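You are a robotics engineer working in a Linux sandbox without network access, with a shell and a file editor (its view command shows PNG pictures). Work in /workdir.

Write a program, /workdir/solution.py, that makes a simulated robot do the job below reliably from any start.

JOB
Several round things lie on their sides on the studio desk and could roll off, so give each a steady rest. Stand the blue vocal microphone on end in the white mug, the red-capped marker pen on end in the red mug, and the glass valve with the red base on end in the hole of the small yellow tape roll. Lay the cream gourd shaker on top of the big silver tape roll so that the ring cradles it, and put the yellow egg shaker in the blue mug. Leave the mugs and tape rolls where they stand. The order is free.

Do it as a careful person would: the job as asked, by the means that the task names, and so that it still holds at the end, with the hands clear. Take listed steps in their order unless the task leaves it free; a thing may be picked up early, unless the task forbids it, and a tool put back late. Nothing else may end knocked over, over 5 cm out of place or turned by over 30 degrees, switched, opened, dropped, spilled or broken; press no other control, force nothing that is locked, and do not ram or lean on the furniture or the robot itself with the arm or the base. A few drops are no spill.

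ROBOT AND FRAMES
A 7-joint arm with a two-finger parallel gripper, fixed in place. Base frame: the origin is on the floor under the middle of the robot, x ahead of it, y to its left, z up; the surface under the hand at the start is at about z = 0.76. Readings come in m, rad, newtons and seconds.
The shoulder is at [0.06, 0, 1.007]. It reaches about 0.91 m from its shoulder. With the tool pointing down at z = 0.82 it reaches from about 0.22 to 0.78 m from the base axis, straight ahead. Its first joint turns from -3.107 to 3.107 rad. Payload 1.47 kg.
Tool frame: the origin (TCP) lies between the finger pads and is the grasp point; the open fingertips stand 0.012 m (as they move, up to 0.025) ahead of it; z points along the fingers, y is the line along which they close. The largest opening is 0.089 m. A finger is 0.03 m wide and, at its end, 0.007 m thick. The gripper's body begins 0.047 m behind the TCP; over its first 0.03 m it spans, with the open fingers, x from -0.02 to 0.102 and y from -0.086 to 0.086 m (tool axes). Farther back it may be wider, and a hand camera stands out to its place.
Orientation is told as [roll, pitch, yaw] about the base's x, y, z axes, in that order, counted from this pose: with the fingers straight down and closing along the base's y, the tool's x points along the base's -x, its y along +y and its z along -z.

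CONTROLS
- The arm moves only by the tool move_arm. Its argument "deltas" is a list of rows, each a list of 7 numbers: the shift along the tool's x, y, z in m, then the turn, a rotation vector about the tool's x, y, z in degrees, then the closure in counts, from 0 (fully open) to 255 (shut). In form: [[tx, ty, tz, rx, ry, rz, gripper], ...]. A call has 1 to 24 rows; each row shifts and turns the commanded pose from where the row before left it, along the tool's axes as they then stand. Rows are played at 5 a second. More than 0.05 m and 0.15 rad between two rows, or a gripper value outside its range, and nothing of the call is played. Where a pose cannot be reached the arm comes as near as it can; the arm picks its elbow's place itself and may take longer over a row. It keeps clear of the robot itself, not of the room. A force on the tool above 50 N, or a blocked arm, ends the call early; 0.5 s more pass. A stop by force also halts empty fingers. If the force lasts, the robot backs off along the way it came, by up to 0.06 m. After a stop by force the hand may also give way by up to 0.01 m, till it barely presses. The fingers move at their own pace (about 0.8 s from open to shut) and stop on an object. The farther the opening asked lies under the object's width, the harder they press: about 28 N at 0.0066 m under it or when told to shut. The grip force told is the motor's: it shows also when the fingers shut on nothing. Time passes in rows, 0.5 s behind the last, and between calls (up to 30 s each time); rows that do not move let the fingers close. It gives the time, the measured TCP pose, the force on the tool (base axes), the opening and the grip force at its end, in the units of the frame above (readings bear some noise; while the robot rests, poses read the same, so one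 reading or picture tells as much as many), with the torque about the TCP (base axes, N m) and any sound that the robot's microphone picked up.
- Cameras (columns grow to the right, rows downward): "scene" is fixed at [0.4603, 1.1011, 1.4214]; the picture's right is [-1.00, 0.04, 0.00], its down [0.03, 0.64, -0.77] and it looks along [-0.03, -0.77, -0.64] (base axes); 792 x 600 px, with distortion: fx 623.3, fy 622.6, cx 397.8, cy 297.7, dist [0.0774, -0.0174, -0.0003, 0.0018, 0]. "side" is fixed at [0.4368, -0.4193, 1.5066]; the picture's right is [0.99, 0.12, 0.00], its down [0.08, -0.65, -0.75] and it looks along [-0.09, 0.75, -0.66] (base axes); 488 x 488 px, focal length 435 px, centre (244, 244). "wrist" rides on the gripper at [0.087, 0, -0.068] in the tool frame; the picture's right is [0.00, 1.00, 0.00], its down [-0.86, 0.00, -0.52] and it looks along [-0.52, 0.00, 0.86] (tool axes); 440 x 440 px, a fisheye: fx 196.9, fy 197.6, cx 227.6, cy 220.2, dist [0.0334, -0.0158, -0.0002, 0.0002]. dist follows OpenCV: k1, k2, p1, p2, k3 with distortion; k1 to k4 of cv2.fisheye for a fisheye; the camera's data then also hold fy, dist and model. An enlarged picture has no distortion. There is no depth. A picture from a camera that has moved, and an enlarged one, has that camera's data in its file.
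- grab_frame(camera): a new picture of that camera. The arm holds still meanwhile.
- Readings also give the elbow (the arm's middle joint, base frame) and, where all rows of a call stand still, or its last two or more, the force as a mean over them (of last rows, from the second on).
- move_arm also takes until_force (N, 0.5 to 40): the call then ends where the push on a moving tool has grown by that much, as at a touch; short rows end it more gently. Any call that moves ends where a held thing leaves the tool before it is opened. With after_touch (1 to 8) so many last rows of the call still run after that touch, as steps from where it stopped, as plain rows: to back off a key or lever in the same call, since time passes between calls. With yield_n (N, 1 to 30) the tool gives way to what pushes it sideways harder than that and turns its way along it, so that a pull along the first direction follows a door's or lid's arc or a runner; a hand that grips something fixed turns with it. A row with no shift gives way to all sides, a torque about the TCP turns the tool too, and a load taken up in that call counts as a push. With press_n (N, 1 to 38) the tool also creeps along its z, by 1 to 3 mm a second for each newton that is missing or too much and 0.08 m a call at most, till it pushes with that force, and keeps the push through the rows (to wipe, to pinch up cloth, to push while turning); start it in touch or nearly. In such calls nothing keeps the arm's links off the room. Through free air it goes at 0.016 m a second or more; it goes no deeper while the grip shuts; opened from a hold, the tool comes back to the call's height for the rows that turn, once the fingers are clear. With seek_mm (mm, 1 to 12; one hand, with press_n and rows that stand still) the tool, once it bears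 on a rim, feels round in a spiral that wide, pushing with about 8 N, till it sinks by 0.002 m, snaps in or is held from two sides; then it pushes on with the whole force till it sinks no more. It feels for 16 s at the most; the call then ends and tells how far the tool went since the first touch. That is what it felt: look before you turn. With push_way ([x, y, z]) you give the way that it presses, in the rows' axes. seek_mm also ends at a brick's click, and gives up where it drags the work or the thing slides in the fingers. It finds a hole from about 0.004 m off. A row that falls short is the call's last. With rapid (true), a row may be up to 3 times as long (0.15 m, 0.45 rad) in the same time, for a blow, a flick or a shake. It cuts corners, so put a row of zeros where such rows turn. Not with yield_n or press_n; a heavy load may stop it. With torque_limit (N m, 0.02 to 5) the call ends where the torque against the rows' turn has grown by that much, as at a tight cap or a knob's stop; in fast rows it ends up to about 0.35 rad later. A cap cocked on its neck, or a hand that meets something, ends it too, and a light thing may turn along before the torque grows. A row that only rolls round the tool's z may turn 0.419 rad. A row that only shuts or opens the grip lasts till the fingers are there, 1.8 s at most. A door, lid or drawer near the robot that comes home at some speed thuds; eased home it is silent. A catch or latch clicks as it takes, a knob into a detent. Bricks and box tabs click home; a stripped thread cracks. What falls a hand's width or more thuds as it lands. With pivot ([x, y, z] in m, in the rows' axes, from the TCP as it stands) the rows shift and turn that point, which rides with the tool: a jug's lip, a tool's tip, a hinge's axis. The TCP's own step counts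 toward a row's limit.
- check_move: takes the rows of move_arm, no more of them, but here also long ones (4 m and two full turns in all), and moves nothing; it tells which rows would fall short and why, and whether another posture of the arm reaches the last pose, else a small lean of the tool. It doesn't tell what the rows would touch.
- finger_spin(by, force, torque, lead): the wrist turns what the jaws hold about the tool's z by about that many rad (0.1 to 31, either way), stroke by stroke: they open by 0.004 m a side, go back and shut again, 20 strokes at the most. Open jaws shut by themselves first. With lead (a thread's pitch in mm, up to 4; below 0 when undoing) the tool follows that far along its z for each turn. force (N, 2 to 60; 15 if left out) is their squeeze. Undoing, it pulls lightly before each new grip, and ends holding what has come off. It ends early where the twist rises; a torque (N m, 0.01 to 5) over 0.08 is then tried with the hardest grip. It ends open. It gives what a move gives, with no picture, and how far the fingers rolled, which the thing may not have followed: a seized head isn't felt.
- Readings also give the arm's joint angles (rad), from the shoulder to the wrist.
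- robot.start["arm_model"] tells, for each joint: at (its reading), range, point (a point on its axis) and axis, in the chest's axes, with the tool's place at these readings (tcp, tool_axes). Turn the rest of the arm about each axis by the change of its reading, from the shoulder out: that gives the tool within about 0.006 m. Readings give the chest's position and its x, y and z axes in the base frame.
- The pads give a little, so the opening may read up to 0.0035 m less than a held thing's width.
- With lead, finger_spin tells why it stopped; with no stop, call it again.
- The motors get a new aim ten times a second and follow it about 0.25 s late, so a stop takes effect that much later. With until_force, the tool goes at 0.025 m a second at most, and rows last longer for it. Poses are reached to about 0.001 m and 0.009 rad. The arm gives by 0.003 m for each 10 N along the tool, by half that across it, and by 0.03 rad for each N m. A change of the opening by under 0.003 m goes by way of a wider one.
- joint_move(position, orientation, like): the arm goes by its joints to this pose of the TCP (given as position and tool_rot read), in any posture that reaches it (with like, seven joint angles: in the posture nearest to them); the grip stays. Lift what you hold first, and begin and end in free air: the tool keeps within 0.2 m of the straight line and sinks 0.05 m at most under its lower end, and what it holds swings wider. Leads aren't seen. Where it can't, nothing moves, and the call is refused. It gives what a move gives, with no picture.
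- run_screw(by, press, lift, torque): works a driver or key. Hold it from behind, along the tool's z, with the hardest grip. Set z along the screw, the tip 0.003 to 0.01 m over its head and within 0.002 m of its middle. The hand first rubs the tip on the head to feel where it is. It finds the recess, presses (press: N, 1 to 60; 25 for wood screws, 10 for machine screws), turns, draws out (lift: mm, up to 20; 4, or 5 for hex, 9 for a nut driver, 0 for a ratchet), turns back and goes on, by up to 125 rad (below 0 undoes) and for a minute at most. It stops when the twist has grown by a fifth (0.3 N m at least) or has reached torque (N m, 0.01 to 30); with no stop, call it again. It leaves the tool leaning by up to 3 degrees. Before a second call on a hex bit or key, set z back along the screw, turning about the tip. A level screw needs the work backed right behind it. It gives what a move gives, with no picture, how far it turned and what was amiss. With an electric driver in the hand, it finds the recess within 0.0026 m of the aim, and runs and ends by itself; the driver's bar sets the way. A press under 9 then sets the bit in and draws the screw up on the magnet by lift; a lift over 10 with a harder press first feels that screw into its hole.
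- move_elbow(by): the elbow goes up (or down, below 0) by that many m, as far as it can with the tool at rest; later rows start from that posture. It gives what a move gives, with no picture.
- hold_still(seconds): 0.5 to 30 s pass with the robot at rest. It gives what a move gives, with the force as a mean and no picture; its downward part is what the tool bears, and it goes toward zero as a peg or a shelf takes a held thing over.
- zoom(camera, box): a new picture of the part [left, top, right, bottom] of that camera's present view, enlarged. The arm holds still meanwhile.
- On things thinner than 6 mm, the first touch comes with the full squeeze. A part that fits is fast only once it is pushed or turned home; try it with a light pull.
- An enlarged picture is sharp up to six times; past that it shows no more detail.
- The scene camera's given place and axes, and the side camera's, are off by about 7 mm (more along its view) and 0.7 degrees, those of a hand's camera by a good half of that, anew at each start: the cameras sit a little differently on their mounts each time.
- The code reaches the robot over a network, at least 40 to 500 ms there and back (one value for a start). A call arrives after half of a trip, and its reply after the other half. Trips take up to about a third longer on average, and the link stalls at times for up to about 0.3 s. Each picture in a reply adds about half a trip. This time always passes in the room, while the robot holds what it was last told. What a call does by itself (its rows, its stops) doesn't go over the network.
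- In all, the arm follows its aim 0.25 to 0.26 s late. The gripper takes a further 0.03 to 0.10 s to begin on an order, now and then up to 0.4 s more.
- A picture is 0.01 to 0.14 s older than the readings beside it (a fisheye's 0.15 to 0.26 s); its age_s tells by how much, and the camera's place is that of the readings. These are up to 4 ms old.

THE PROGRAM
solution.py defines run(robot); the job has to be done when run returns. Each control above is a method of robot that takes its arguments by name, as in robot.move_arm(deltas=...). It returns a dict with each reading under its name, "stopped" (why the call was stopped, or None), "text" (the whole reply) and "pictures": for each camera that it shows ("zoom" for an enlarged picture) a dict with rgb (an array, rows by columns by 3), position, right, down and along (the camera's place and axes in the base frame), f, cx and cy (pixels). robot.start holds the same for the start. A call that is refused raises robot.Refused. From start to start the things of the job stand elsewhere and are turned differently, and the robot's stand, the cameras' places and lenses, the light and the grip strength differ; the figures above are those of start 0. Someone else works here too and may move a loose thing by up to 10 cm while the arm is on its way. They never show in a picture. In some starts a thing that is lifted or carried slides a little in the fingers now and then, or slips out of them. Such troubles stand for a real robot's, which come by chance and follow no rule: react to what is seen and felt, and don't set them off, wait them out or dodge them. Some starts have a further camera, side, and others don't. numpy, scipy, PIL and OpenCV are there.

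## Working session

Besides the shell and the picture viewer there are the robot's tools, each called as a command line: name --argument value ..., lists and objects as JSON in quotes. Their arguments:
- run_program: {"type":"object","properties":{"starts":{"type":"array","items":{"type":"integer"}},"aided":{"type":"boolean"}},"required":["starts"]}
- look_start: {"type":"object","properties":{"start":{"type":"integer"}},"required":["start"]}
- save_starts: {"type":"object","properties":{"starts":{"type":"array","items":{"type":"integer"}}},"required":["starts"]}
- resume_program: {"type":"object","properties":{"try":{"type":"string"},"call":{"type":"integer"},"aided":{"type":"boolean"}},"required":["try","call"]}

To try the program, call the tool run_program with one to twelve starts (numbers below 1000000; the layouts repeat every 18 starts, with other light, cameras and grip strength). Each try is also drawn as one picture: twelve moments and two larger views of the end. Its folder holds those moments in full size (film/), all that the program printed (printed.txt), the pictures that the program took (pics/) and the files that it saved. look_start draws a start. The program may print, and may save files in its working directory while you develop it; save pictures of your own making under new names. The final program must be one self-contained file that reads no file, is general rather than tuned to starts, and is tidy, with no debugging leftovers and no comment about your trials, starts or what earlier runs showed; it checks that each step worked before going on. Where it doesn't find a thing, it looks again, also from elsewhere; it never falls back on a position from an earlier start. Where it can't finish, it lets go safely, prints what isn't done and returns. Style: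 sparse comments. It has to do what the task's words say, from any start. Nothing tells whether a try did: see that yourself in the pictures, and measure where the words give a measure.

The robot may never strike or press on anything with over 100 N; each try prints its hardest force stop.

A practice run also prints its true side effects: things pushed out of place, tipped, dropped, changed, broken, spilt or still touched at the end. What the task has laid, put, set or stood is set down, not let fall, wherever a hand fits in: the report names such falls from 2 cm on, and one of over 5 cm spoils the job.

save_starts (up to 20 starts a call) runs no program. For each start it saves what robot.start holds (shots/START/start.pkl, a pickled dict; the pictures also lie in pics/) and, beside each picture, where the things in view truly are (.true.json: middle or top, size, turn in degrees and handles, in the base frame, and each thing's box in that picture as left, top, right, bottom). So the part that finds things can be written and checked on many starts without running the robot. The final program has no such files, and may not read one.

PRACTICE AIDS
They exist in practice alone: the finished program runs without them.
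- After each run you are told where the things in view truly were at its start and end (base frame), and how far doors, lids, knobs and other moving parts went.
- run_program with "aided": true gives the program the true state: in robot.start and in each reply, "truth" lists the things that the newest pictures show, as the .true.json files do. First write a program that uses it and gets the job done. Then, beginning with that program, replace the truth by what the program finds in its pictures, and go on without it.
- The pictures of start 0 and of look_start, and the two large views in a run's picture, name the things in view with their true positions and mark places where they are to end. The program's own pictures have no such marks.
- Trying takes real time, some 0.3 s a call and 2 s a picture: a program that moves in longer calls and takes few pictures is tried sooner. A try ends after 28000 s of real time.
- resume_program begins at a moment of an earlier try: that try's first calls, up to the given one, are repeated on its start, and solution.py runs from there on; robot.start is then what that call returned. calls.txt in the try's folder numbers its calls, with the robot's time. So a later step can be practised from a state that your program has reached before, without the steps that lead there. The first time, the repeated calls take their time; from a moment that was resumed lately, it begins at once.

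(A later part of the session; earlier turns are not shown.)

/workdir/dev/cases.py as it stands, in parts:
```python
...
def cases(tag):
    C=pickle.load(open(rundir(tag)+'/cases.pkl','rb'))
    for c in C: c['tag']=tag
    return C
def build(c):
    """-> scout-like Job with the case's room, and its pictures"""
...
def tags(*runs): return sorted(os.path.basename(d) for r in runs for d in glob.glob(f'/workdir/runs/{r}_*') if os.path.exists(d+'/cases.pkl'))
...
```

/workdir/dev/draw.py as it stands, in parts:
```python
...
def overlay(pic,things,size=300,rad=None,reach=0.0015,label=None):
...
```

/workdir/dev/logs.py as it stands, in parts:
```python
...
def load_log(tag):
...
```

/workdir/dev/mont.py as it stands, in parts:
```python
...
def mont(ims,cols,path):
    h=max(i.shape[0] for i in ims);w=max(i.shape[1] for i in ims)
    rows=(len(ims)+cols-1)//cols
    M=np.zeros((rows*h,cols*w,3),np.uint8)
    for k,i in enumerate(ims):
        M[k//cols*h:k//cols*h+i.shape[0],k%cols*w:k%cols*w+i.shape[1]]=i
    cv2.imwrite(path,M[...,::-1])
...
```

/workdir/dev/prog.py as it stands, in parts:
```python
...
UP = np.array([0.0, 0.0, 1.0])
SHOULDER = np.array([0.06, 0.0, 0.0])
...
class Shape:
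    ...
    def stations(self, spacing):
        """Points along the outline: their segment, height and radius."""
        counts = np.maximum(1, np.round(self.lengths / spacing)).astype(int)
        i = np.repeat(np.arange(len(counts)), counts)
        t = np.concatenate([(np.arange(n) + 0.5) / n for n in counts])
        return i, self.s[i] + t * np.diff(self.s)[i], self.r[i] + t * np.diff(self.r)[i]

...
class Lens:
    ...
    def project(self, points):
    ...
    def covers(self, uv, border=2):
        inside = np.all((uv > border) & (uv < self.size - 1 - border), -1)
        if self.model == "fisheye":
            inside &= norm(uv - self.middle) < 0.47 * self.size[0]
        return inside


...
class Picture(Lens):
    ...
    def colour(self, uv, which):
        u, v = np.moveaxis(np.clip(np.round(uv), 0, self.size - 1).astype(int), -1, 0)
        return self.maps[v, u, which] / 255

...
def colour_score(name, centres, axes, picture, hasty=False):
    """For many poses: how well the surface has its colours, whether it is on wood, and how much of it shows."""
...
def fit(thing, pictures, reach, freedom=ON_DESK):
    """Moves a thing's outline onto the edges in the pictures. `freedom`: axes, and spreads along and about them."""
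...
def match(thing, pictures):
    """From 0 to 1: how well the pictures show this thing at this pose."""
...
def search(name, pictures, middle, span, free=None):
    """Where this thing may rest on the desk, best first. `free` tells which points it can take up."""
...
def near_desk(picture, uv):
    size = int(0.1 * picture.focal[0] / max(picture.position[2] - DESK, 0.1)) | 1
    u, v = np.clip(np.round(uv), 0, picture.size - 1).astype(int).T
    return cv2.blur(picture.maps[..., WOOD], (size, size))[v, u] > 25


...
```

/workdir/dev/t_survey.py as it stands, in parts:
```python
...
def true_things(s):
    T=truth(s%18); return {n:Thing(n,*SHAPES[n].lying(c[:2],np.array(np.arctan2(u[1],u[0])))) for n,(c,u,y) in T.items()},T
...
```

```bash
cd /workdir; cat src/i_job.py
```

```text
# ---------------------------------------------------------------- keeping track of the things

RINGS = [name for name, shape in SHAPES.items() if shape.hollow]
SURE, STILL = 0.42, 0.22   # the least match for a thing in a new place, and for one where it is expected
MOUNT_ERROR = np.array([0.004, 0.004, 0.009, 0.007, 0.007, 0.007])
LOOSE = (np.eye(3), np.array([0.01, 0.01, 0.004, 0.15, 0.15, 0.3]))
SEATED = 0.0045   # a valve that stops shorter of its place than this is on the roll's rim
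IN_FINGERS = np.array([0.01, 0.001, 0.01, 0.01, 0.2, 0.01])


def expect(stopped):
    if stopped:
        raise Trouble(stopped)


def laid_flat(thing):
    centre, axis = thing.shape.lying(thing.centre[:2], np.arctan2(thing.axis[1], thing.axis[0]))
    return Thing(thing.name, centre, axis, thing.score)


def resting_poses(name, target):
    """Centres and axes that a thing may have come to rest with in its target."""
    shape = SHAPES[name]
    if not TASKS[name].stands:
        x, y, yaw = combinations([-0.012, 0, 0.012], [-0.012, 0, 0.012], np.radians(np.arange(0, 360, 20)))
        height = 0.029 if name == "egg" else 0.082
        return target.centre + np.column_stack([x, y, np.full(len(x), height)]), heading(yaw)
    play = target.shape.bore - shape.radius_at(0.0)
    slide, lean, yaw = combinations(np.linspace(0, play, 4), [0, 1], np.radians(np.arange(0, 360, 15)))
    axes = unit((lean * (play + slide))[:, None] * heading(yaw) + 0.095 * UP)
    centres = target.centre + 0.008 * UP - slide[:, None] * heading(yaw) - shape.foot * axes
    return (np.vstack([centres, centres]), np.vstack([axes, -axes])) if name == "pen" else (centres, axes)


def pose_in_target(name, target, pictures):
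    """The pose in its target that fits the pictures best; there may be none."""
    if name != "valve":
        return best_poses(name, *resting_poses(name, target), pictures, LOOSE, 4)[:1]
    leans = grid([-0.4, -0.4], [0.5, 0.5], 0.2).reshape(-1, 2)   # colours alone don't tell these apart
    fits = [fit(Thing(name, target.centre + 0.012 * UP + 0.036 * axis, axis), pictures, 0.008, LOOSE)
            for axis in unit([[*lean, 1] for lean in leans if norm(lean) < 0.5])]
    return [max(fits, key=lambda thing: thing.score)]


def propped_poses(name, middle):
    """Centres and axes of a thing near this point that lies on a tape roll, or has only one end on the desk."""
    shape, steps = SHAPES[name], np.linspace(-0.05, 0.05, 11)
    postures = [(0, SHAPES[roll].top) for roll in RINGS if "roll" in roll]
    for tilt in np.radians([12, 25, 40, 60, 80]):
        postures += [(sign * tilt, shape.top * np.sin(tilt)) for sign in (1, -1)]
    x, y, yaw, k = combinations(steps, steps, np.radians(np.arange(0, 360, 15)), range(len(postures)))
    tilt, lift = np.array(postures)[k].T
    axes = unit(heading(yaw) + np.tan(tilt)[:, None] * UP)
    return level(middle) + np.column_stack([x, y, DESK + shape.rest * np.cos(tilt) + lift]), axes


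def is_at_rest(thing, target):
    task, offset = TASKS[thing.name], thing.centre - target.centre
    if thing.name == "valve":
        return norm(level(offset)) < 0.007 and offset[2] < task.floor + 0.005 and thing.axis[2] > 0.98
    if thing.name == "gourd":
        return norm(level(offset)) < 0.022 and abs(offset[2] - task.floor) < 0.012
    return norm(level(offset)) < target.shape.bore + 0.005 and offset[2] < task.floor + 0.012


class Scout:
    """Moves the empty or laden hand about, and finds out where things are."""

    def __init__(self, robot):
        self.arm, self.room = Arm(robot), Room()
        self.eyes, self.planner = Eyes(self.arm, self.room), Planner(self.arm.chain, self.room)
        self.held, self.done, self.lost = None, set(), set(SHAPES)
        scene = self.eyes.latest["scene"]
        aim = scene.told + scene.told_axes[2] * (DESK - scene.told[2]) / scene.told_axes[2, 2]
        self.bearing = np.arctan2(aim[1], aim[0] - SHOULDER[0])

    def travel(self, goal):
        """Goes to a posture if there is a clear way to it."""
        route = self.planner.route(self.arm.q, goal, self.arm.width, self.held)
        for posture in route or []:
            before, stopped = self.arm.q, self.arm.jump(posture)
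            if stopped and "left the tool" not in stopped:
                self.planner.avoid([self.arm.q, posture])
                self.arm.jump(before)
            expect(stopped)
        return route is not None

    def overview(self, swings, radius=0.47):
        """Wrist pictures from high above the desk."""
        swings = np.array(swings, float)
        p = SHOULDER + radius * heading(self.bearing + 0.4 * swings) + 1.18 * UP
        q, ok = self.arm.chain.inverse(p, tool_axes(0 * p - UP, heading(self.bearing + 1.7 * swings)))
        postures = q[ok] if self.arm.q[6] * q[0, 6] > 0 else q[ok][::-1]
        return [self.eyes.frame("wrist") for posture in postures if self.travel(posture)] or [self.eyes.frame("wrist")]

    def inspect(self, point, distance, name):
        """Yields wrist pictures of a point, each from another side."""
        cost, q, R = self.planner.lookouts(point, distance, self.arm.width, name)
        for _ in range(min(len(q), 4)):
            k = np.argmin(cost + travel(self.arm.q, q))
            cost = cost + 3 * ramp(angle_between(R[:, :, 0], R[k, :, 0]), 2.2, 0)
            if self.travel(q[k]):
                yield self.eyes.frame("wrist")

    def note(self, thing):
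        self.room.things[thing.name] = thing
        self.lost.discard(thing.name)

    def in_hand(self, name):
        return self.held is not None and self.held.name == name

    def candidates(self, name, pictures, middle, span):
        """The best place on the desk for a thing, apart from the others; there may be none."""
        radius = SHAPES[name].radius
        others = [other for other in self.room.things.values()
                  if other.name not in self.done | self.lost | {name} and not self.in_hand(other.name)]

        def free(centres):
            gaps = [norm(level(centres - other.centre)) - other.shape.radius if other.shape.hollow
                    else thing_distance(level(centres) + other.centre[2] * UP, other) for other in others]
            if self.room.inland is not None:
                gaps.append(self.room.look_up(self.room.inland, centres) + 0.045)
            return np.min(gaps + [np.ones(len(centres))], 0) > 0.5 * radius

        return search(name, pictures, middle, span, free)[:1]

    def find(self, name, pictures, middle=None, span=0.13):
        """Looks for a thing where it was and around, and notes where it is if the pictures show it well enough."""
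        known, found = self.room.things.get(name), []
        if known is not None:
            flat = abs(known.centre[2] - DESK - known.shape.rest) < 0.002
            found = [fit(known, pictures, 0.004, ON_DESK if flat else LOOSE)]
        if not found or found[0].score < 0.55:
            for other in self.candidates(name, pictures, known.centre if middle is None else middle, span):
                if not found or other.score > found[0].score + 0.05:
                    found.insert(0, other)
        for thing in found:
            moved = name in self.lost or norm(thing.centre - known.centre) > 0.015
            if thing.score > (SURE if moved else STILL):
                self.note(thing)
                if "mug" in name and moved:
                    self.room.handles[name] = find_handle(thing, pictures)
                return True
        return False

    def refresh(self, pictures):
        """Notices things that someone has moved."""
        for name, thing in list(self.room.things.items()):
            if name in self.done | self.lost or self.in_hand(name):
                continue
            seen = sum(colour_score(name, thing.centre[None], thing.axis[None], picture)[2][0] for picture in pictures)
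            if seen > 0.5 and match(thing, pictures) < 0.28:
                self.find(name, pictures)

    def tune_cameras(self, views):
        """Corrects all camera mounts by the rings in these wrist pictures and in the fixed cameras' latest."""
        rings = [self.room.things[name] for name in RINGS if name not in self.lost]
        sightings = [(view, fit(ring, [view], 0.006)) for view in views for ring in rings]
        for camera in self.eyes.fixed:
            picture = self.eyes.latest[camera]
            sightings += [(picture, seen) for ring in rings
                          for seen in search(ring.name, [picture], ring.centre, 0.05)[:1]]
        sightings = [(picture, ring) for picture, ring in sightings if ring.score > 0.33]
        if sightings:
            spreads = [(error, MOUNT_ERROR * (0.55 if camera == "wrist" else 1))
                       for camera, error in self.eyes.errors.items()]
            self.room.things.update(calibrate(sightings, spreads))

    def survey(self):
        expect(self.arm.line(level(self.arm.p) + max(self.arm.p[2], 1.18) * UP))
        views = self.overview([-1, 0, 1])
        for name in RINGS:
            self.find(name, views, SHOULDER, 1.05)
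        self.tune_cameras(views)
        pictures = views + [self.eyes.latest[camera] for camera in self.eyes.fixed]
        for name in [name for name, ring in self.room.things.items() if match(ring, pictures) < 0.55]:
            del self.room.things[name]
            self.room.handles.pop(name, None)
            self.lost.add(name)
        self.room.map_clutter(wood_map(pictures))
        for name in SHAPES:
            if name in self.lost:
                self.find(name, pictures, SHOULDER, 1.05)
        wood = wood_map(pictures)
        self.room.lamp = find_lamp(wood)
        self.room.map_clutter(wood)
        if "yellow roll" not in self.lost:
            near = list(islice(self.inspect(self.room.things["yellow roll"].centre, 0.22, "yellow roll"), 2))
            self.tune_cameras(views + near)
            pictures += near
        for name in self.room.handles:
            self.room.handles[name] = find_handle(self.room.things[name], pictures)
        for name in [name for name in SHAPES if name in self.lost]:
            if self.seek_out(name):
                self.room.map_clutter(wood)

    def examine(self, name, point):
        """Looks for a thing around a point from close by; it may have come to rest on or in something."""
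        pictures = list(islice(self.inspect(point, 0.25, name), 2)) + self.eyes.close_ups(self.eyes.fixed, point, 0.14)
        if not pictures:
            return False
        flat = self.room.things[name].score if self.find(name, pictures, point) else 0
        if name in TASKS:
            for thing in best_poses(name, *propped_poses(name, point), pictures, LOOSE, 6)[:1]:
                if thing.score > max(flat + 0.06, SURE):
                    self.note(thing)
        return name not in self.lost

    def seek_out(self, name):
        """Looks all over the desk for a thing, from one place after another."""
        self.lost.add(name)
        hints = [replace(self.room.things[name], score=0.3)] if name in self.room.things else []
        for swings, radius in (([0], 0.47), ([-0.7, 0.7], 0.38), ([-1.6, 1.6], 0.45)):
            pictures = self.overview(swings, radius) + [self.eyes.frame(camera) for camera in self.eyes.fixed]
            self.refresh(pictures)
            hints += self.candidates(name, pictures, SHOULDER, 1.05)
            if name in TASKS and TASKS[name].target not in self.lost:
                hints += pose_in_target(name, self.room.things[TASKS[name].target], pictures)
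            hints.sort(key=lambda hint: -hint.score)
            if any(self.examine(name, hint.centre) for hint in hints[:2]):
                return True
            hints = hints[2:]
        return False

    def gauge(self, pictures, margin=0.15):
        """Measures how the held thing sits in the fingers, and tells whether it has slid or turned there.

        A pose far from the known one must match the pictures better by `margin`.
        """
        held, p, R = self.held, self.arm.p, self.arm.R
        pad = np.array([0, 0, fingertip(self.arm.width) - 0.012])
        along, across, twist = combinations(np.linspace(-0.03, 0.03, 13), [-0.007, 0, 0.007],
                                            np.radians(np.arange(-48, 49, 8)))
        turns = turn(twist[:, None] * [0, 1, 0])
        offsets = held.centre - pad + np.outer(along, held.axis) + np.outer(across, np.cross([0, 1, 0], held.axis))
        centres = p + (pad + np.einsum("nij,nj->ni", turns, offsets)) @ R.T
        best = fit(held.in_room(p, R), pictures, 0.004, (R, IN_FINGERS))
        for other in best_poses(held.name, centres, turns @ held.axis @ R.T, pictures, (R, IN_FINGERS), 3)[:1]:
            if other.score > max(best.score + margin, 0.3):
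                best = replace(other, side=best.side)
        if best.score > STILL:
            self.held = best.in_tool(p, R)
            self.note(best)
        return norm(self.held.centre - held.centre) > 0.007 or angle_between(self.held.axis, held.axis) > 0.12

    def spot_in_target(self, name, pictures, least):
        """Looks for a thing in its target; notes where it is, and whether it rests there as it should."""
        target = self.room.things[TASKS[name].target]
        for thing in pose_in_target(name, target, pictures):
            if is_at_rest(thing, target) and thing.score > least:
                self.done.add(name)
            if thing.score > (least if is_at_rest(thing, target) else SURE):
                self.note(thing)
                return True
        return False

    def confirm(self, name, pictures):
        """Whether the thing rests where it should; looks from further sides until that is clear."""
        target = self.room.things[TASKS[name].target]
        spot = target.centre + {"egg": 0.05, "pen": 0.12, "microphone": 0.14}.get(name, TASKS[name].floor) * UP
        self.done.discard(name)
        self.lost.add(name)
        if name != "valve":   # whether that leans shows only from above
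            self.spot_in_target(name, pictures + self.eyes.close_ups(self.eyes.fixed, spot, 0.11), 0.3)
        for view in islice(self.inspect(spot, 0.24, name), 0 if name in self.done else 2):
            self.spot_in_target(name, [view] + self.eyes.close_ups(self.eyes.errors, spot, 0.11), 0.26)
            if name in self.done:
                break
        return name in self.done


# ---------------------------------------------------------------- the job

class Job(Scout):
    def __init__(self, robot):
        super().__init__(robot)
        self.grip = 0.0   # the opening at which the held thing was last measured
        self.may_spiral = True

    def approach(self, name, regrasp):
        """Goes to just before the best grasp; gives it, and whether it allows to put the thing in its place."""
        for _, grasp, final in self.planner.plans(self.room.things[name], regrasp, np.inf)[:6]:
            self.arm.fingers(grasp.width)
            if self.travel(grasp.q):
                return grasp, final
        raise Trouble(f"no way to take the {name}")

    def locate(self, name):
        if name in self.lost and not self.seek_out(name):
            raise Trouble(f"the {name} is not to be seen")

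    def line_up(self, name, regrasp):
        """Approaches a thing until a last look shows it where the grasp expects it."""
        for _ in range(4):
            planned = self.room.things[name]
            grasp, final = self.approach(name, regrasp)
            pictures = [self.eyes.frame("wrist"), self.eyes.frame("scene")]
            if not (self.find(name, pictures)
                    or self.find(name, self.eyes.close_ups(self.eyes.errors, planned.centre, 0.14))):
                self.lost.add(name)
                raise Trouble(f"the {name} is gone from its place")
            self.refresh(pictures)
            thing = self.room.things[name]
            swivel = np.arcsin(np.cross(planned.axis, thing.axis)[2]) * np.sign(planned.axis @ thing.axis)
            turned = angle_between(planned.axis, thing.axis) if TASKS[name].stands else abs(swivel)
            if norm(thing.centre - planned.centre) < 0.008 and turned < (0.4 if name == "egg" else 0.12):
                change = turn(swivel * UP)
                p, outer, away = (thing.centre + change @ (point - planned.centre)
                                  for point in (grasp.p, grasp.outer, grasp.away))
                return replace(grasp, p=p, R=change @ grasp.R, outer=outer, away=away), final
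        raise Trouble(f"the {name} does not stay put")

    def pick_up(self, name, regrasp):
        """Takes a thing; tells whether this grasp allows to put it in its place."""
        arm = self.arm
        grasp, final = self.line_up(name, regrasp)
        thing = self.room.things[name]
        expect(arm.settle(grasp.outer, grasp.R))
        arm.line(grasp.p, grasp.R, step=0.005, until_force=8)
        arrived = norm(arm.p - grasp.p) < 0.004
        if arrived:
            arm.fingers(0)
        if not (arrived and -0.007 < arm.width - 2 * thing.shape.radius_at(0.0) < 0.012):
            arm.fingers(grasp.width)
            arm.line(grasp.outer, grasp.R)
            self.lost.add(name)
            raise Trouble(f"the fingers missed the {name}" if arrived else f"the way to the {name} is blocked")
        held = thing.in_tool(arm.p, arm.R)
        self.held = replace(held, centre=held.centre * [1, 0, 1], axis=unit(held.axis * [1, 0, 1]))
        self.grip = arm.width
        expect(arm.line(grasp.away, grasp.R, step=0.01))
        self.check_grip(near_desk=True)
        return final

    def holds(self):
        return self.held is not None and self.arm.width > 0.5 * self.held.shape.radius

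    def check_grip(self, near_desk=False):
        """Fingers that have closed further have the thing only by their tips. It is then set down if that is near."""
        arm, held = self.arm, self.held
        if not self.holds():
            raise Trouble(f"the {held.name} slipped out")
        if arm.width > self.grip - {"gourd": 0.0065, "pen": 0.004}.get(held.name, 0.0022):
            return
        out = unit(UP - held.axis[2] * held.axis)
        reach = ([0, 0, fingertip(arm.width)] - held.centre) @ out + PAD_HALF * abs(out[0])
        beyond = np.sqrt(max(held.shape.radius_at(0.0) ** 2 - (arm.width / 2 - 0.001) ** 2, 0))
        self.held, self.grip = replace(held, centre=held.centre + (reach + beyond) * out), arm.width
        if near_desk or arm.force[2] > 3:
            self.set_down_here()
            raise Trouble(f"the {held.name} slid out to the fingertips")

    def carry(self, destinations):
        """Takes the held thing to just above the best of the destinations that it can get to."""
        arm = self.arm

        def here(end):
            return norm(end.outer - arm.p) < 0.03 and np.abs(end.R - arm.R).max() < 0.2

        self.check_grip()
        ends = sorted(destinations(self.held, arm.width),
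                      key=lambda end: end.cost + 2 * travel(arm.q, end.q) - here(end))
        for end in ends[:2] + ends[2:30:4]:
            if here(end) or self.travel(end.q):
                self.check_grip()
                expect(arm.settle(end.outer, end.R))
                self.note(self.held.in_room(arm.p, arm.R))
                return end
        raise Trouble(f"no way to put the {self.held.name} down")

    def lower(self, end):
        """Lets the held thing down till it touches; tells how far short of its planned place that was."""
        arm, way = self.arm, unit(end.p - end.outer)
        if not arm.line(end.p - 0.013 * way, end.R, step=0.005, until_force=4):
            arm.line(end.p + 0.04 * way, end.R, step=0.0012, until_force=2.5)
        if not self.holds():
            raise Trouble(f"the {self.held.name} slipped out")
        short = (end.p - arm.p) @ way
        self.note(self.held.in_room(arm.p, arm.R))
        return short

    def seat_valve(self, end, short):
        """Eases the valve in if its base has stopped on the roll's rim; tells how far short it is then."""
        def sunk():
            return short - (self.arm.p - end.p) @ UP

        if not SEATED <= short < 0.015:
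            return short
        self.arm.press_down(press_n=9)
        if sunk() < 0.004 and self.may_spiral:
            # A spiral that runs its full course can turn the roll a little, so none follows such a one.
            self.may_spiral = self.arm.press_down(press_n=3, seek_mm=5) is not None
        return 0.0 if sunk() > 0.004 else short - sunk()

    def let_go(self, end):
        arm = self.arm
        self.note(self.held.in_room(arm.p, arm.R))
        self.held = None
        arm.fingers(arm.width + 0.005)
        if end.width > arm.width + 0.003:
            arm.fingers(end.width)
        arm.line(arm.p + end.away - end.p, step=0.01)

    def take_aim(self, margin):
        """Holds the thing over its target, as a last look at both shows them."""
        arm, name, things = self.arm, self.held.name, self.room.things
        target = TASKS[name].target
        end = self.carry(self.planner.placings)
        for _ in range(3):
            spot = (things[name].centre + things[target].centre + 0.05 * UP) / 2
            pictures = [self.eyes.frame("wrist")] + self.eyes.close_ups(
                self.eyes.fixed, spot, 0.18 if name == "microphone" else 0.13)
            if self.gauge(pictures, margin) and name == "valve":   # its hole leaves no room for doubt
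                raise Trouble("the valve has slid in the fingers")
            if not self.find(target, pictures):
                self.find(target, [self.eyes.frame(camera) for camera in self.eyes.errors])
            looked_from, end = arm.p, self.carry(self.planner.placings)
            if norm(arm.p - looked_from) < 0.02:
                break
        return end

    def put_in_place(self):
        name, things = self.held.name, self.room.things
        target = TASKS[name].target
        early, late = {"valve": (SEATED, 0.008), "gourd": (0.013, 0.036)}.get(name, (0.018, 0.036))
        for margin in (0.15, 0.05, 0.05):
            end = self.take_aim(margin)
            aim, short = things[target].centre, self.lower(end)
            if name == "valve":
                short = self.seat_valve(end, short)
            self.refresh([self.eyes.frame("wrist"), self.eyes.frame("scene")])
            if -late < short < early and norm(things[target].centre - aim) < 0.015 and self.holds():
                self.let_go(end)
                return
            expect(self.arm.line(end.outer, end.R, step=0.01))
        self.lost.add(target)
        raise Trouble(f"the {name} does not go into the {target}")

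    def lay_down(self):
        name = self.held.name
        self.carry(self.planner.layings)
        self.gauge([self.eyes.frame("wrist")] + self.eyes.close_ups(self.eyes.fixed, self.arm.p, 0.15))
        end = self.carry(self.planner.layings)
        self.lower(end)
        self.let_go(end)
        self.note(laid_flat(self.room.things[name]))
        if not self.find(name, [self.eyes.frame("wrist"), self.eyes.frame("scene")]):
            self.lost.add(name)

    def set_down_here(self):
        """Lowers the hand till what it may still hold touches something, opens it and draws it back."""
        arm = self.arm
        if self.holds() and arm.force[2] < 3:
            arm.line(level(arm.p) + DESK * UP, step=0.003, until_force=3)
        self.note(laid_flat(self.held.in_room(arm.p, arm.R)))
        self.lost.add(self.held.name)
        arm.fingers(min(arm.width + 0.03, 2 * self.held.shape.radius + 0.015))
        self.held = None
        arm.line(arm.p + 0.03 * UP - 0.03 * arm.R[:, 2], step=0.005, until_force=10)

    def recover(self):
        """After trouble: sets down what the hand still holds, and takes the hand out of the way."""
        arm = self.arm
        arm.rest(1.0)
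        with suppress(Trouble, ValueError):
            if self.holds():
                self.check_grip()
                if norm(arm.force) > 5:
                    arm.line(arm.p + 0.015 * unit(arm.force), step=0.003, until_force=10)
                self.lay_down()
        if self.held is not None:
            self.set_down_here()
        with suppress(Trouble, ValueError):
            self.overview([0])

    def stow(self, name, may_wait):
        target = TASKS[name].target
        self.locate(target)
        self.locate(name)
        if is_at_rest(self.room.things[name], self.room.things[target]):
            self.done.add(name)
            return
        if may_wait and not self.planner.plans(self.room.things[name], True, HEMMED_IN_COST):
            return   # until its neighbours are out of the way
        if not self.pick_up(name, regrasp=True):
            self.lay_down()
            self.locate(name)
            self.pick_up(name, regrasp=False)
        self.put_in_place()
        if not self.confirm(name, [self.eyes.frame("wrist")]):
            raise Trouble(f"the {name} is not seen at rest")

    def attempt(self, step, *arguments):
        try:
            step(*arguments)
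        except (Trouble, ValueError) as trouble:
            print(f"Trouble: {trouble}")
            self.recover()
            return False
        return True

    def review(self):
        """Checks once more, with the hand clear, that all that was done still holds."""
        pictures = self.overview([0]) + [self.eyes.frame(camera) for camera in self.eyes.fixed]
        self.refresh(pictures)
        for name in sorted(self.done):
            if match(self.room.things[name], pictures) < 0.35 or name == "valve":
                self.confirm(name, pictures)
        self.overview([0])

    def work(self):
        if not any(self.attempt(self.survey) for _ in range(3)):
            return
        for lap in range(4):
            for name, task in TASKS.items():
                for _ in range(2):
                    if name in self.done or self.attempt(self.stow, name, lap == 0 and task.stands):
                        break
            self.attempt(self.review)
            if self.done == set(TASKS):
                return


def run(robot):
    job = Job(robot)
    job.work()
    left = [f"the {name} is not at rest with the {task.target}" for name, task in TASKS.items() if name not in job.done]
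    print("Not done: " + "; ".join(left) if left else "All five things are at rest.")
```

```bash
cd /workdir; cat dev/cases.py; cat dev/harness.py | head -150; ls runs/028_start144 runs/028_start144/pics | head -40
```

```text
import sys; sys.path.insert(0,'/workdir/dev')
from prog import *; import prog; from logs import *; from draw import overlay; from mont import mont
from types import SimpleNamespace as NS
_L={}
def cases(tag):
    C=pickle.load(open(rundir(tag)+'/cases.pkl','rb'))
    for c in C: c['tag']=tag
    return C
def build(c):
    """-> scout-like Job with the case's room, and its pictures"""
    if c['tag'] not in _L: _L[c['tag']]=load_log(c['tag'])
    L=_L[c['tag']]; rob=Replay(L); job=Job(rob)
    for k,e in c['errors'].items():
        if k in job.eyes.errors: job.eyes.errors[k][:]=e
    job.room.things={t[0]:Thing(*t) for t in c['things']}; job.held=c['held'] and Thing(*c['held']); job.done=set(c['done']); job.lost=set(c.get('lost',set(SHAPES)-set(job.room.things)))
    pics=[]
    for i,key,cam,p,R,w,q in c['pics']:
        a=job.arm; a.p,a.R,a.width,a.q=p,R,w,q
        d=L[i][2]['pictures'][key]; pics.append(job.eyes.develop(cam,dict(d,rgb=cv2.imread(d['file'])[...,::-1].copy())))
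        pics[-1].label=cam+('Z' if key=='zoom' else '')
    return job,pics
def show(sel,path='/workdir/v/a.png',size=260,cols=6,per=3):
    ims=[]
    for tag,call,name in sel:
        c=[c for c in cases(tag) if c['call']==call and c['name']==name][-1]; job,pics=build(c); th=Thing(*c['thing']) if c['thing'] else job.room.things[name]
        for p in (pics+[None]*per)[:per]:
            if p is None: ims.append(np.zeros((size,size,3),np.uint8)); continue
            col,_,seen=colour_score(name,th.centre[None],th.axis[None],p)
            ims.append(overlay(p,[th],size,label=f'{call} {p.label} m{match(th,[p]):.2f} c{col[0]:.2f} s{seen[0]:.2f}'))
    mont(ims,cols,path)
import glob
def tags(*runs): return sorted(os.path.basename(d) for r in runs for d in glob.glob(f'/workdir/runs/{r}_*') if os.path.exists(d+'/cases.pkl'))
def true_thing(c):
    """The true pose in a case, where the truth entry determines it."""
    t,n=c['truth'],c['name']
    if not t: return None
    m=np.array(t['centre'],float); y=np.radians(t['yaw']); sh=SHAPES[n]; z0,z1=t['foot_top_z']
    if 'mug' in n: return Thing(n,level(m-0.019*heading(y))+DESK*UP,UP)
    if sh.hollow: return Thing(n,level(m)+DESK*UP,UP)
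    if abs(m[2]-DESK-sh.rest)<0.005: return Thing(n,*sh.lying(m[:2],np.array(y-(0 if n in('gourd','pen') else np.pi/2))))
    if n=='valve' and abs(t['tilt']-90)<2 and z1-z0>0.094: return Thing(n,m+[0,0,0.0003],UP)
def state(tag,call):
    """A Job as it stood at this call (room from the last case before it)."""
    C=cases(tag); c0=[c for c in C if c['call']==10][-1]; job,pics=build(c0); wood=wood_map(pics)
    job.room.lamp=find_lamp(wood); job.room.map_clutter(wood)
    job.room.handles={n:find_handle(t,pics) for n,t in job.room.things.items() if 'mug' in n}
    c=[c for c in C if c['call']<=call][-1]; job.room.things={t[0]:Thing(*t) for t in c['things']}; job.held=c['held'] and Thing(*c['held']); job.done=c['done']
    L=_L[tag]; job.arm.note(next(x[2] for x in L[call::-1] if isinstance(x[2],dict) and 'grip_width' in x[2]))
    return job,L
"""Development wrapper: logs each step of the job against the truth (when aided) to dbg.txt."""
import sys,time,traceback,json,pickle,resource
sys.path.insert(0,'/workdir/dev')
import numpy as np
from guard import Guard,Overdue
from truth import convert
NAMES={'gourd':'gourd shaker','egg':'egg shaker','pen':'marker pen','microphone':'vocal microphone','valve':'amplifier valve','silver roll':'duct tape','yellow roll':'insulating tape'}
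def instrument(P,robot,out):
    t0=time.time(); c0=time.process_time(); known={}
    def say(*a):
        print(f"{len(robot.log)-1:3d} {next(x[2]['clock'] for x in reversed(robot.log) if isinstance(x[2],dict) and 'clock' in x[2]):6.1f}s cpu{time.process_time()-c0:4.0f}",*a,file=out,flush=True)
    def r(v,k=1000,d=1): return np.round(np.asarray(v,float)*k,d).tolist()
    def tru(name,near):
        T=None
        for n,k,rep in reversed(robot.log[-6:]):
            if isinstance(rep,dict) and rep.get('truth'):
                c=[t for t in rep['truth'] if t['name']==NAMES.get(name,'mug')]
                if c:
                    t=min(c,key=lambda t:np.linalg.norm(np.array(t['centre'])-near))
                    if name in NAMES or np.linalg.norm(np.array(t['centre'])-near)<0.16: return t
    def err(th):
        t=tru(th.name,th.centre)
        if not t: return 'notruth'
        c=np.array(t['centre'],float)
        if 'mug' in th.name: c=c-0.019*P.heading(np.radians(t['yaw']))
        mid=th.centre+(th.shape.top/2*P.UP if th.shape.hollow else 0)
        s=f"err{r(mid-c,1000,0)}"
        if not th.shape.hollow:
            off=0 if th.name in('gourd','pen') else -90
            s+=f" yaw {np.degrees(np.arctan2(th.axis[1],th.axis[0])):.0f}/{(t['yaw']+off+180)%360-180:.0f} elev {np.degrees(np.arcsin(th.axis[2])):.0f}/tilt{t.get('tilt')} z{t['foot_top_z']}"
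        return s
    def wrap(cls,name,after,before=None):
        f=getattr(cls,name)
        def g(self,*a,**k):
            b=before(self,*a,**k) if before else None
            try: res=f(self,*a,**k)
            except P.Trouble as e:
                if not getattr(e,'said',0): say(name,'TROUBLE',e); e.said=1
                raise
            except ValueError as e:
                if not getattr(e,'said',0): say(name,'BUG',e); traceback.print_exc(file=out); e.said=1
                raise
            after(self,res,b,*a,**k); return res
        setattr(cls,name,g)
    dv=P.Eyes.develop
    def develop(s,camera,data):
        pic=dv(s,camera,data); key=camera if len(robot.log)==1 else next(iter(robot.log[-1][2]['pictures']))
        pic.meta=(len(robot.log)-1,key,camera,s.arm.p,s.arm.R,s.arm.width,s.arm.q); return pic
    P.Eyes.develop=develop
    def case(kind,s,name,pics,res,args=None,th=None):
        tup=lambda t:t and (t.name,t.centre,t.axis,t.score,t.side)
        th=th or s.room.things.get(name)
        robot.cases.append(dict(kind=kind,name=name,call=len(robot.log)-1,pics=[p.meta for p in pics],res=res,args=args,thing=tup(th),truth=th and tru(name,th.centre),
            errors={c:e.copy() for c,e in s.eyes.errors.items()},things=[tup(t) for t in s.room.things.values()],held=tup(s.held),done=set(s.done),lost=set(s.lost),handles=dict(s.room.handles),lamp=s.room.lamp))
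    def a_find(s,res,b,name,pics,*a):
        case('find',s,name,pics,res,a); th=s.room.things.get(name); say('find',name,f'n{len(pics)}',res,th and f'{th.score:.2f} at {r(th.centre[:2],1000,0)} {err(th)}')
    wrap(P.Scout,'find',a_find)
    def a_gauge(s,res,b,pics,*a):
        h=s.held; th=h.in_room(s.arm.p,s.arm.R); case('gauge',s,h.name,pics,h is not b,(b.centre,b.axis,b.side),th)
        say('gauge',h.name,f'{h.score:.2f}' if h is not b else 'KEPT',[round(P.match(th,[p]),2) for p in pics],'moved',r(h.centre-b.centre),f'{np.degrees(P.angle_between(h.axis,b.axis)):.1f}deg',err(th),f'w{s.arm.width*1000:.1f}')
    wrap(P.Scout,'gauge',a_gauge,lambda s,*a:s.held)
    bp=P.pose_in_target; last={}
    def best_poses(*a):
        last['f']=bp(*a); return last['f']
    P.pose_in_target=best_poses
    def a_rest(s,res,b,name,pics,least):
        f=last['f'][0] if last['f'] else None; case('rest',s,name,pics,res,None,f)
        say('at_rest',name,f'n{len(pics)}',res,name in s.done,f and f"{f.score:.2f} off{r(f.centre-s.room.things[P.TASKS[name].target].centre,1000,0)} {err(f)}")
    wrap(P.Scout,'spot_in_target',a_rest)
    def a_choose(s,res,b,name,*a):
        m,final=res; h=s.room.things[name].in_tool(m.p,m.R)
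        say('choose',name,'final' if final else 'LAY',f"cost{m.cost:.1f} tilt{np.degrees(P.angle_between(m.R[:,2],-P.UP)):.0f} pitch{np.degrees(np.arcsin(-h.axis[2])):.0f} s{-h.centre@h.axis*1000:.0f} w{m.width*1000:.0f}",r(m.q,1,1))
    wrap(P.Job,'approach',a_choose)
    for n in ('stow','review'): wrap(P.Job,n,lambda *a:None)
    wrap(P.Scout,'examine',lambda s,res,b,name,pt:say('examine',name,r(pt,1000,0),res,res and f'{s.room.things[name].score:.2f} '+err(s.room.things[name])))
    wrap(P.Job,'pick_up',lambda s,res,b,*a,**k:say('picked',s.held.name,f'w{s.arm.width*1000:.1f}',r(s.held.centre)))
    wrap(P.Job,'carry',lambda s,e,b,d:say('carry',d.__name__,f'cost{e.cost:.1f} tilt{np.degrees(P.angle_between(e.R[:,2],-P.UP)):.0f} to go {r(e.outer-s.arm.p,1000,0)} w{s.arm.width*1000:.1f}',r(e.q,1,1)))
    wrap(P.Job,'lower',lambda s,res,b,*a:say('lower short',r(res),robot.last['force'],robot.last['stopped']))
    wrap(P.Job,'let_go',lambda s,res,b,*a:say('let go'))
    wrap(P.Job,'recover',lambda s,res,b,*a:say('recovered'))
    wrap(P.Job,'set_down_here',lambda s,res,b,*a:say('set down here'))
    wrap(P.Job,'check_grip',lambda s,res,b,*a,**k:s.held is b or say('SAGGED',err(s.held.in_room(s.arm.p,s.arm.R))),lambda s,*a,**k:s.held)
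    wrap(P.Job,'stow',lambda s,res,b,n,w:n in s.done or say('postponed',n))
    wrap(P.Arm,'press_down',lambda s,res,b,**k:say('feel',k,r(s.p-b),robot.last['force'],str(robot.last['stopped'])[:50]),lambda s,**k:s.p)
    wrap(P.Scout,'seek_out',lambda s,res,b,*a:say('sought',a,res))
    wrap(P.Scout,'travel',lambda s,res,b,*a:res or say('no route'))
    wrap(P.Scout,'survey',lambda s,res,b:say('survey',{c:r(e) for c,e in s.eyes.errors.items()},'lamp',s.room.lamp and r(s.room.lamp[0][:2],1000,0),'\n    '+'; '.join(f'{n} {t.score:.2f}' for n,t in s.room.things.items()),'handles',[(round(np.degrees(np.arctan2(h[1],h[0]))),(tru(n,s.room.things[n].centre) or {}).get('yaw')) for n,h in s.room.handles.items()]))
    def a_order(s,res,b,control,**k):
        if res: say('  stopped:',res[:200],robot.last.get('force'))
    wrap(P.Arm,'order',a_order)
    return say
def run(robot,P,seconds=6000,calls=600,noside=False):
    if noside:
        robot.start['pictures'].pop('side',None)
    robot=Guard(robot,seconds,calls); robot.cases=[]; out=open('dbg.txt','w'); t=time.time()
    say=instrument(P,robot,out)
    try: P.run(robot)
    except BaseException as e:
        print('CRASH',repr(e)[:200]); traceback.print_exc(file=out)
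    finally:
        say('end'); robot.save(); pickle.dump(robot.cases,open('cases.pkl','wb')); out.close(); print(f'wall {time.time()-t:.0f}s cpu {time.process_time():.0f}s calls {robot._n} rss {resource.getrusage(0).ru_maxrss//1024}MB')
runs/028_start144:
calls.txt
cases.pkl
dbg.txt
film
film.png
log.pkl
pics
printed.txt
prog_used.py
solution.py

runs/028_start144/pics:
000_scene.json
000_scene.png
000_side.json
000_side.png
000_wrist.json
000_wrist.png
004_wrist.json
004_wrist.png
008_wrist.json
008_wrist.png
011_wrist.json
011_wrist.png
015_wrist.json
015_wrist.png
019_wrist.json
019_wrist.png
023_wrist.json
023_wrist.png
024_scene.json
024_scene.png
027_wrist.json
027_wrist.png
028_zoom.json
028_zoom.png
032_wrist.json
032_wrist.png
036_wrist.json
```

```bash
cd /workdir; export OPENBLAS_NUM_THREADS=1; cat > /tmp/a.py <<'E'
import sys; sys.path.insert(0,'/workdir/dev')
from cases import *
from t_survey import true_things
tag='028_start144'
T=true_things(144); print({n:np.round(t.centre,3) for n,t in T.items()})
C=[c for c in cases(tag) if c['name']=='white mug' and c['call']==10]
job,pics=build(C[-1])
th=T['white mug']; f=fit(th,pics,0.008); print(f, f.centre-th.centre)
ims=[]
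for p in pics:
    col,od,seen=colour_score(f.name,f.centre[None],f.axis[None],p); print(col,od,seen,match(f,[p]))
    ims.append(overlay(p,[f],300,label=p.label))
for p in pics: ims.append(cv2.resize(p.rgb.astype(np.uint8),(300,300)))
mont(ims,4,'/workdir/v/a.png')
E
python /tmp/a.py
```

```text
Traceback (most recent call last):
  File "/tmp/a.py", line 5, in <module>
    T=true_things(144); print({n:np.round(t.centre,3) for n,t in T.items()})
                                                                 ^^^^^^^
AttributeError: 'tuple' object has no attribute 'items'
```

```bash
cd /workdir; export OPENBLAS_NUM_THREADS=1; sed -i 's/T=true_things(144);/T=true_things(144)[0];/' /tmp/a.py; grep -n "def true_things" -A14 dev/t_survey.py; python /tmp/a.py
```

```text
3:def true_things(s):
4-    T=truth(s%18); return {n:Thing(n,*SHAPES[n].lying(c[:2],np.array(np.arctan2(u[1],u[0])))) for n,(c,u,y) in T.items()},T
5-def replay_survey(tag,verbose=True):
6-    L=load_log(tag); s=int(tag.split('start')[1]); TT,T=true_things(s)
7-    rob=Replay(L); job=Job(rob); job.planner.route=lambda a,b,*k:[b]
8-    def jump(g):
9-        while rob.i+1<len(L) and L[rob.i+1][0]=='joint_move': job.arm.order(rob.joint_move)
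10-    job.arm.jump=jump
11-    of=job.find
12-    def find(name,pictures,*a):
13-        t=time.time(); r=of(name,pictures,*a); t=time.time()-t
14-        tf=fit(TT[name],pictures,0.004); th=job.room.things.get(name)
15-        e=th and 1000*norm(level(th.centre-TT[name].centre))
16-        if verbose and (not r or e>6 or th.score<0.42 or t>4):
17-            print(f'  {name:12s} n{len(pictures)} found {r} sc {th.score if th else 0:.2f} err {e or 0:.0f} truefit {tf.score:.2f}',[round(match(tf,[p]),2) for p in pictures],f'{t:.1f}s')
{'gourd': array([0.591, 0.084, 0.795]), 'silver roll': array([0.469, 0.249, 0.76 ]), 'egg': array([0.171, 0.395, 0.782]), 'pen': array([0.428, 0.603, 0.769]), 'microphone': array([0.549, 0.54 , 0.781]), 'valve': array([0.342, 0.53 , 0.776]), 'yellow roll': array([0.551, 0.369, 0.76 ]), 'blue mug': array([0.51 , 0.691, 0.76 ]), 'red mug': array([0.251, 0.337, 0.76 ]), 'white mug': array([0.771, 0.411, 0.76 ])}
Thing(name='white mug', centre=array([0.77225871, 0.41099242, 0.76      ]), axis=array([-1.86683689e-09, -1.85668815e-09,  1.00000000e+00]), score=0.47315825633081077, side=(0.0, 0.0, 1.0)) [ 1.57423235e-03  1.34041369e-04 -1.55123137e-10]
[0.42621903] [1.] [0.09322699] 0.0
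[0.33630529] [1.] [0.17153454] 0.09088366304994391
[0.2907128] [1.] [1.] 0.4107435066816972
[0.27014982] [1.] [1.] 0.50115979074271
```

View /workdir/v/a.png

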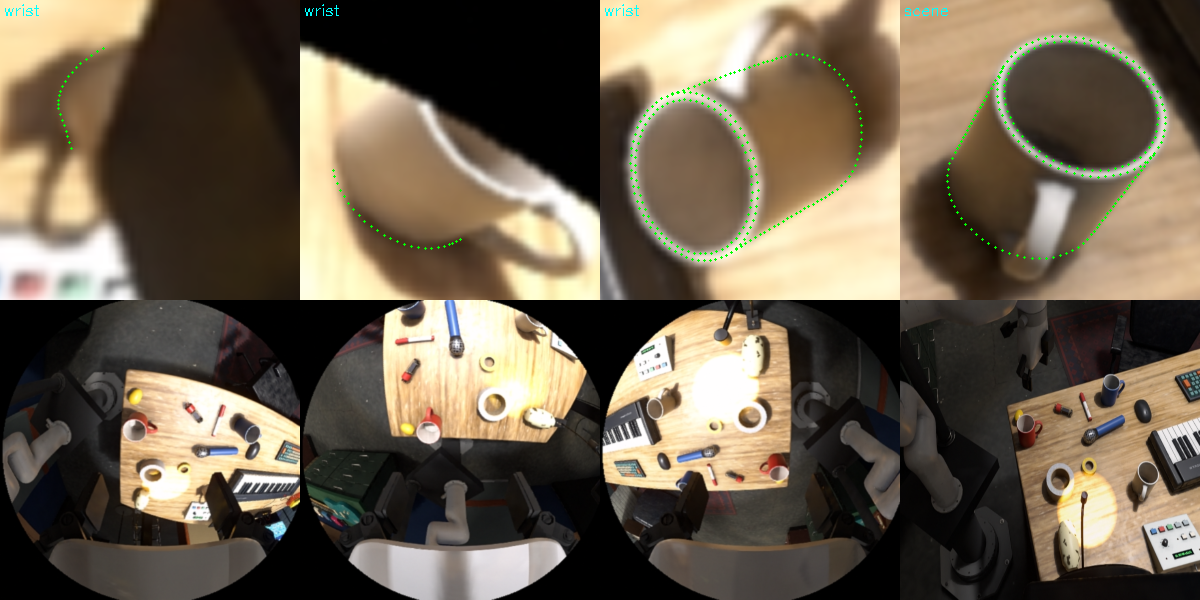

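```bash
cd /workdir; export OPENBLAS_NUM_THREADS=1; cat > /tmp/b.py <<'E'
import sys; sys.path.insert(0,'/workdir/dev')
from cases import *
from t_survey import true_things
tag='028_start144'
T=true_things(144)[0]
for c in [c for c in cases(tag) if c['name']=='white mug' and c['call']==10]:
    job,pics=build(c)
    th=T['white mug']; sh=th.shape
    i,s,_=sh.stations(0.002); key=np.median(s[sh.colours[i]==sh.key])
    for p in pics:
        uv=p.project(th.centre[None]+key*UP); u,v=np.clip(uv[0].round().astype(int),0,p.size-1)
        print(p.label,p.covers(uv),p.colour(uv,sh.key),near_desk(p,uv),p.rgb[v,u], cv2.cvtColor(p.rgb/255,cv2.COLOR_RGB2HSV)[v,u], job.eyes.gains[p.label])
    print([(np.round(t.centre,3),round(t.score,2)) for t in search('white mug',pics,SHOULDER,1.05)])
E
python /tmp/b.py; cat dev/t_cast.py
```

```text
wrist [ True] [0.] [ True] [45.99327  33.699165 22.947845] [27.991596    0.5010605   0.18036577] [1.0040122  1.         0.97402716]
wrist [False] [0.25098039] [ True] [94.12505 77.27342 62.11173] [28.416313    0.34011468  0.36911786] [1.0040122  1.         0.97402716]
wrist [ True] [0.] [ True] [122.28908  96.56205  73.57371] [28.313442    0.39836234  0.47956502] [1.0040122  1.         0.97402716]
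[(array([0.823, 0.319, 0.76 ]), 0.33), (array([0.824, 0.319, 0.76 ]), 0.33), (array([0.855, 0.305, 0.76 ]), 0.32), (array([0.855, 0.305, 0.76 ]), 0.32), (array([0.854, 0.285, 0.76 ]), 0.31), (array([0.802, 0.327, 0.76 ]), 0.29), (array([0.835, 0.26 , 0.76 ]), 0.28), (array([0.805, 0.307, 0.76 ]), 0.28), (array([0.776, 0.307, 0.76 ]), 0.27), (array([0.784, 0.657, 0.76 ]), 0.25), (array([0.832, 0.275, 0.76 ]), 0.22), (array([0.537, 0.237, 0.76 ]), 0.19), (array([0.756, 0.658, 0.76 ]), 0.18), (array([0.523, 0.309, 0.76 ]), 0.16), (array([0.545, 0.257, 0.76 ]), 0.15), (array([0.487, 0.338, 0.76 ]), 0.15), (array([0.224, 0.531, 0.76 ]), 0.15)]
wrist [ True] [0.] [ True] [45.99327  33.699165 22.947845] [27.991596    0.5010605   0.18036577] [1.0040122  1.         0.97402716]
wrist [False] [0.] [ True] [14.147072  10.015753   6.9589744] [25.515223    0.5080968   0.05547871] [1.0040122  1.         0.97402716]
wrist [ True] [0.] [ True] [120.37241   95.618546  72.678406] [28.859137    0.39622033  0.47204867] [1.0040122  1.         0.97402716]
scene [ True] [0.] [ True] [69.45925  54.857872 39.862858] [30.398972    0.42609704  0.27238923] [0.98184675 1.         0.9958613 ]
[(array([0.819, 0.316, 0.76 ]), 0.37), (array([0.819, 0.316, 0.76 ]), 0.37), (array([0.812, 0.603, 0.76 ]), 0.31), (array([0.812, 0.603, 0.76 ]), 0.31), (array([0.802, 0.334, 0.76 ]), 0.28), (array([0.859, 0.292, 0.76 ]), 0.28), (array([0.875, 0.285, 0.76 ]), 0.27), (array([0.762, 0.324, 0.76 ]), 0.26), (array([0.852, 0.271, 0.76 ]), 0.25), (array([0.799, 0.286, 0.76 ]), 0.24), (array([0.803, 0.31 , 0.76 ]), 0.24), (array([0.791, 0.659, 0.76 ]), 0.2), (array([0.272, 0.57 , 0.76 ]), 0.2), (array([0.829, 0.278, 0.76 ]), 0.2), (array([0.505, 0.328, 0.76 ]), 0.15), (array([0.534, 0.296, 0.76 ]), 0.15), (array([0.548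, 0.251, 0.76 ]), 0.12)]
"""Replays surveys and later looks with other colour casts."""
import sys,time; sys.path.insert(0,'/workdir/dev')
from cases import *; import cases as CS
from t_survey import true_things
seed=int(sys.argv[1]); rng=np.random.default_rng(seed); G={}
dv=Eyes.develop; wb=prog.white_balance
def tint(x,cam):
    x=x.astype(np.float32); g=G.get(cam,np.ones(3)); return np.clip(x*(g+np.maximum(1-g,0)*(x/255)**6),0,255)
def develop(s,cam,d):
    if cam not in s.__dict__.setdefault('seen',set()):
        s.seen.add(cam); s.gains[cam]=wb(tint(d['rgb'],cam)) if G else np.ones(3,np.float32)
    return dv(s,cam,dict(d,rgb=tint(d['rgb'],cam)))
Eyes.develop=develop
def cast(tag):
    G.clear(); C=cases(tag); c0=[c for c in C if c['call']==C[0]['call']][-1]; job,pics=build(c0); l=C[-1]['lamp']; g=grid([0.35,-0.2],[0.7,0.08],0.01).reshape(-1,2)
    P=l[0]+np.column_stack([g,0*g[:,0]])@l[1].T; T={}; common=rng.normal(0,1,2)
    for p in pics[1:2]+pics[3:]:
        uv=p.project(P); seen=p.shows(P,uv)&(p.colour(uv,WOOD)>0.6); rgb=np.median(p.rgb[uv[seen,1].astype(int),uv[seen,0].astype(int)],0)
        w=np.clip(0.8*common[0]+0.8*rng.normal(),-2.4,2.4); t=np.clip(rng.normal(),-2,2)
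        want=np.array([1.24*np.exp(0.05*w+0.02*t),1,0.70*np.exp(-0.06*w+0.03*t)])*(158 if p.label=='wrist' else 115)*np.exp(np.clip(rng.normal(0,0.14),-.28,.28))
        T[p.label]=want/rgb if seed else np.ones(3); T['_'+p.label]=f'{p.label[:2]}{w:+.1f}/{t:+.1f}/{want[1]:.0f}'
    G.update(T); return C,l,' '.join(v for k,v in T.items() if k[0]=='_')
if __name__=='__main__':
  for tag in tags(*sys.argv[2:]):
    import gc; CS._L.clear(); gc.collect()
    C,l,desc=cast(tag); s=int(tag.split('start')[1]); TT,T=true_things(s); L=CS._L[tag]
    rob=Replay(L)
    if rng.random()<0.5: rob.start['pictures'].pop('side',None); desc+=' noside'
    job=Job(rob); job.planner.route=lambda a,b,*k:[b]
    def jump(g):
        while rob.i+1<len(L) and L[rob.i+1][0]=='joint_move': job.arm.order(rob.joint_move)
    job.arm.jump=jump; job.seek_out=lambda n:False
    try: job.survey()
    except End as e: desc+=f' END {e}'
    bad=[f'LOST {n}' for n in job.lost]+[f'WRONG {n} {t.score:.2f} {1000*norm(level(t.centre-TT[n].centre)):.0f}' for n,t in job.room.things.items() if norm(level(t.centre-TT[n].centre))>0.008]
    if job.room.lamp is None or norm(job.room.lamp[0]-l[0])>0.02: bad.append(f'LAMP {job.room.lamp and job.room.lamp[0]-l[0]}')
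    area=(job.room.inland>0).sum()*CELL**2; inl=min(job.room.look_up(job.room.inland,t.centre) for t in TT.values())
    if inl<0.005 or not 0.5<area<(0.9 if s%18==4 else 0.76): bad.append(f'DESK {area:.2f} {inl:.3f}')
    cl=[n for n,t in TT.items() if job.room.look_up(job.room.clutter,t.centre)<0.02 and n not in job.lost]
    if cl: bad.append(f'CLUTTER {cl}')
    bad+=[f'HANDLE {m}' for m,h in job.room.handles.items() if angle_between(h,heading(np.radians(T[m][2])))>0.35]
    for c in C:
        if c['call']<=16 or not c['res'] or c['kind']=='gauge' or c['call']>260: continue
        j,pics=build(c); j.room.inland=job.room.inland; n=c['name']; was=Thing(*c['thing'])
        if 'noside' in desc: pics=[p for p in pics if not p.label.startswith('side')]
        if c['kind']=='find':
            ok=j.find(n,pics); t=j.room.things[n]
            if not ok or norm(t.centre-was.centre)>0.005: bad.append(f"find {c['call']} {n} {ok} {was.score:.2f}>{t.score:.2f} {norm(t.centre-was.centre)*1000:.0f}")
    print(tag,desc,'|','; '.join(bad),flush=True)
```

```bash
cd /workdir; export OPENBLAS_NUM_THREADS=1; cat dev/logs.py | head -60; cat > dev/mk_surv.py <<'E'
"""Caches each run's survey pictures (no log needed later)."""
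import sys,gc; sys.path.insert(0,'/workdir/dev')
from cases import *; import cases as CS
os.makedirs('/workdir/v/surv',exist_ok=True)
for tag in tags(*sys.argv[1:]):
    f=f'/workdir/v/surv/{tag}.pkl'
    if os.path.exists(f): continue
    C=cases(tag); c=[c for c in C if c['call']==C[0]['call']][-1]; L=load_log(tag)
    keep={0}|{p[0] for p in c['pics']}
    pickle.dump((c,[x if i in keep else None for i,x in enumerate(L[:max(keep)+1])],C[-1].get('lamp')),open(f,'wb'))
E
time python dev/mk_surv.py 020 021 022 023 024 025 026 027 028; ls v/surv | wc -l
```

```text
import sys,pickle,glob,os,cv2,numpy as np,json
sys.path.insert(0,'/workdir/dev')
def rundir(tag): return glob.glob(f'/workdir/runs/{tag}*')[0] if not os.path.isdir(f'/workdir/runs/{tag}') else f'/workdir/runs/{tag}'
def load_log(tag):
    d=rundir(tag); log=pickle.load(open(d+'/log.pkl','rb')); files=sorted(glob.glob(d+'/pics/*.png')); k=0
    for i,(n,a,r) in enumerate(log):
        if isinstance(r,str): continue
        if i==0:
            for c,p in r['pictures'].items(): p['file']=f'{d}/pics/000_{c}.png'
            files=[f for f in files if not os.path.basename(f).startswith('000_')]
        else:
            for c,p in r['pictures'].items(): p['file']=files[k]; k+=1
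    return log
def full(r):
    r=dict(r); r['pictures']={c:dict(p,rgb=cv2.imread(p['file'])[...,::-1].copy()) for c,p in r['pictures'].items()}; return r
class End(BaseException): pass
class Replay:
    class Refused(Exception): pass
    def __init__(s,log): s.log=log; s.i=0; s.start=s.last=full(log[0][2])
    def __getattr__(s,name):
        def call(**k):
            s.i+=1
            if s.i>=len(s.log) or s.log[s.i][0]!=name: raise End(f'{s.i} {name}')
            r=s.log[s.i][2]
            if isinstance(r,str): raise s.Refused(r)
            s.last=full(r); return s.last
        return call
76
real	0m1.372s
user	0m1.252s
sys	0m0.084s
```

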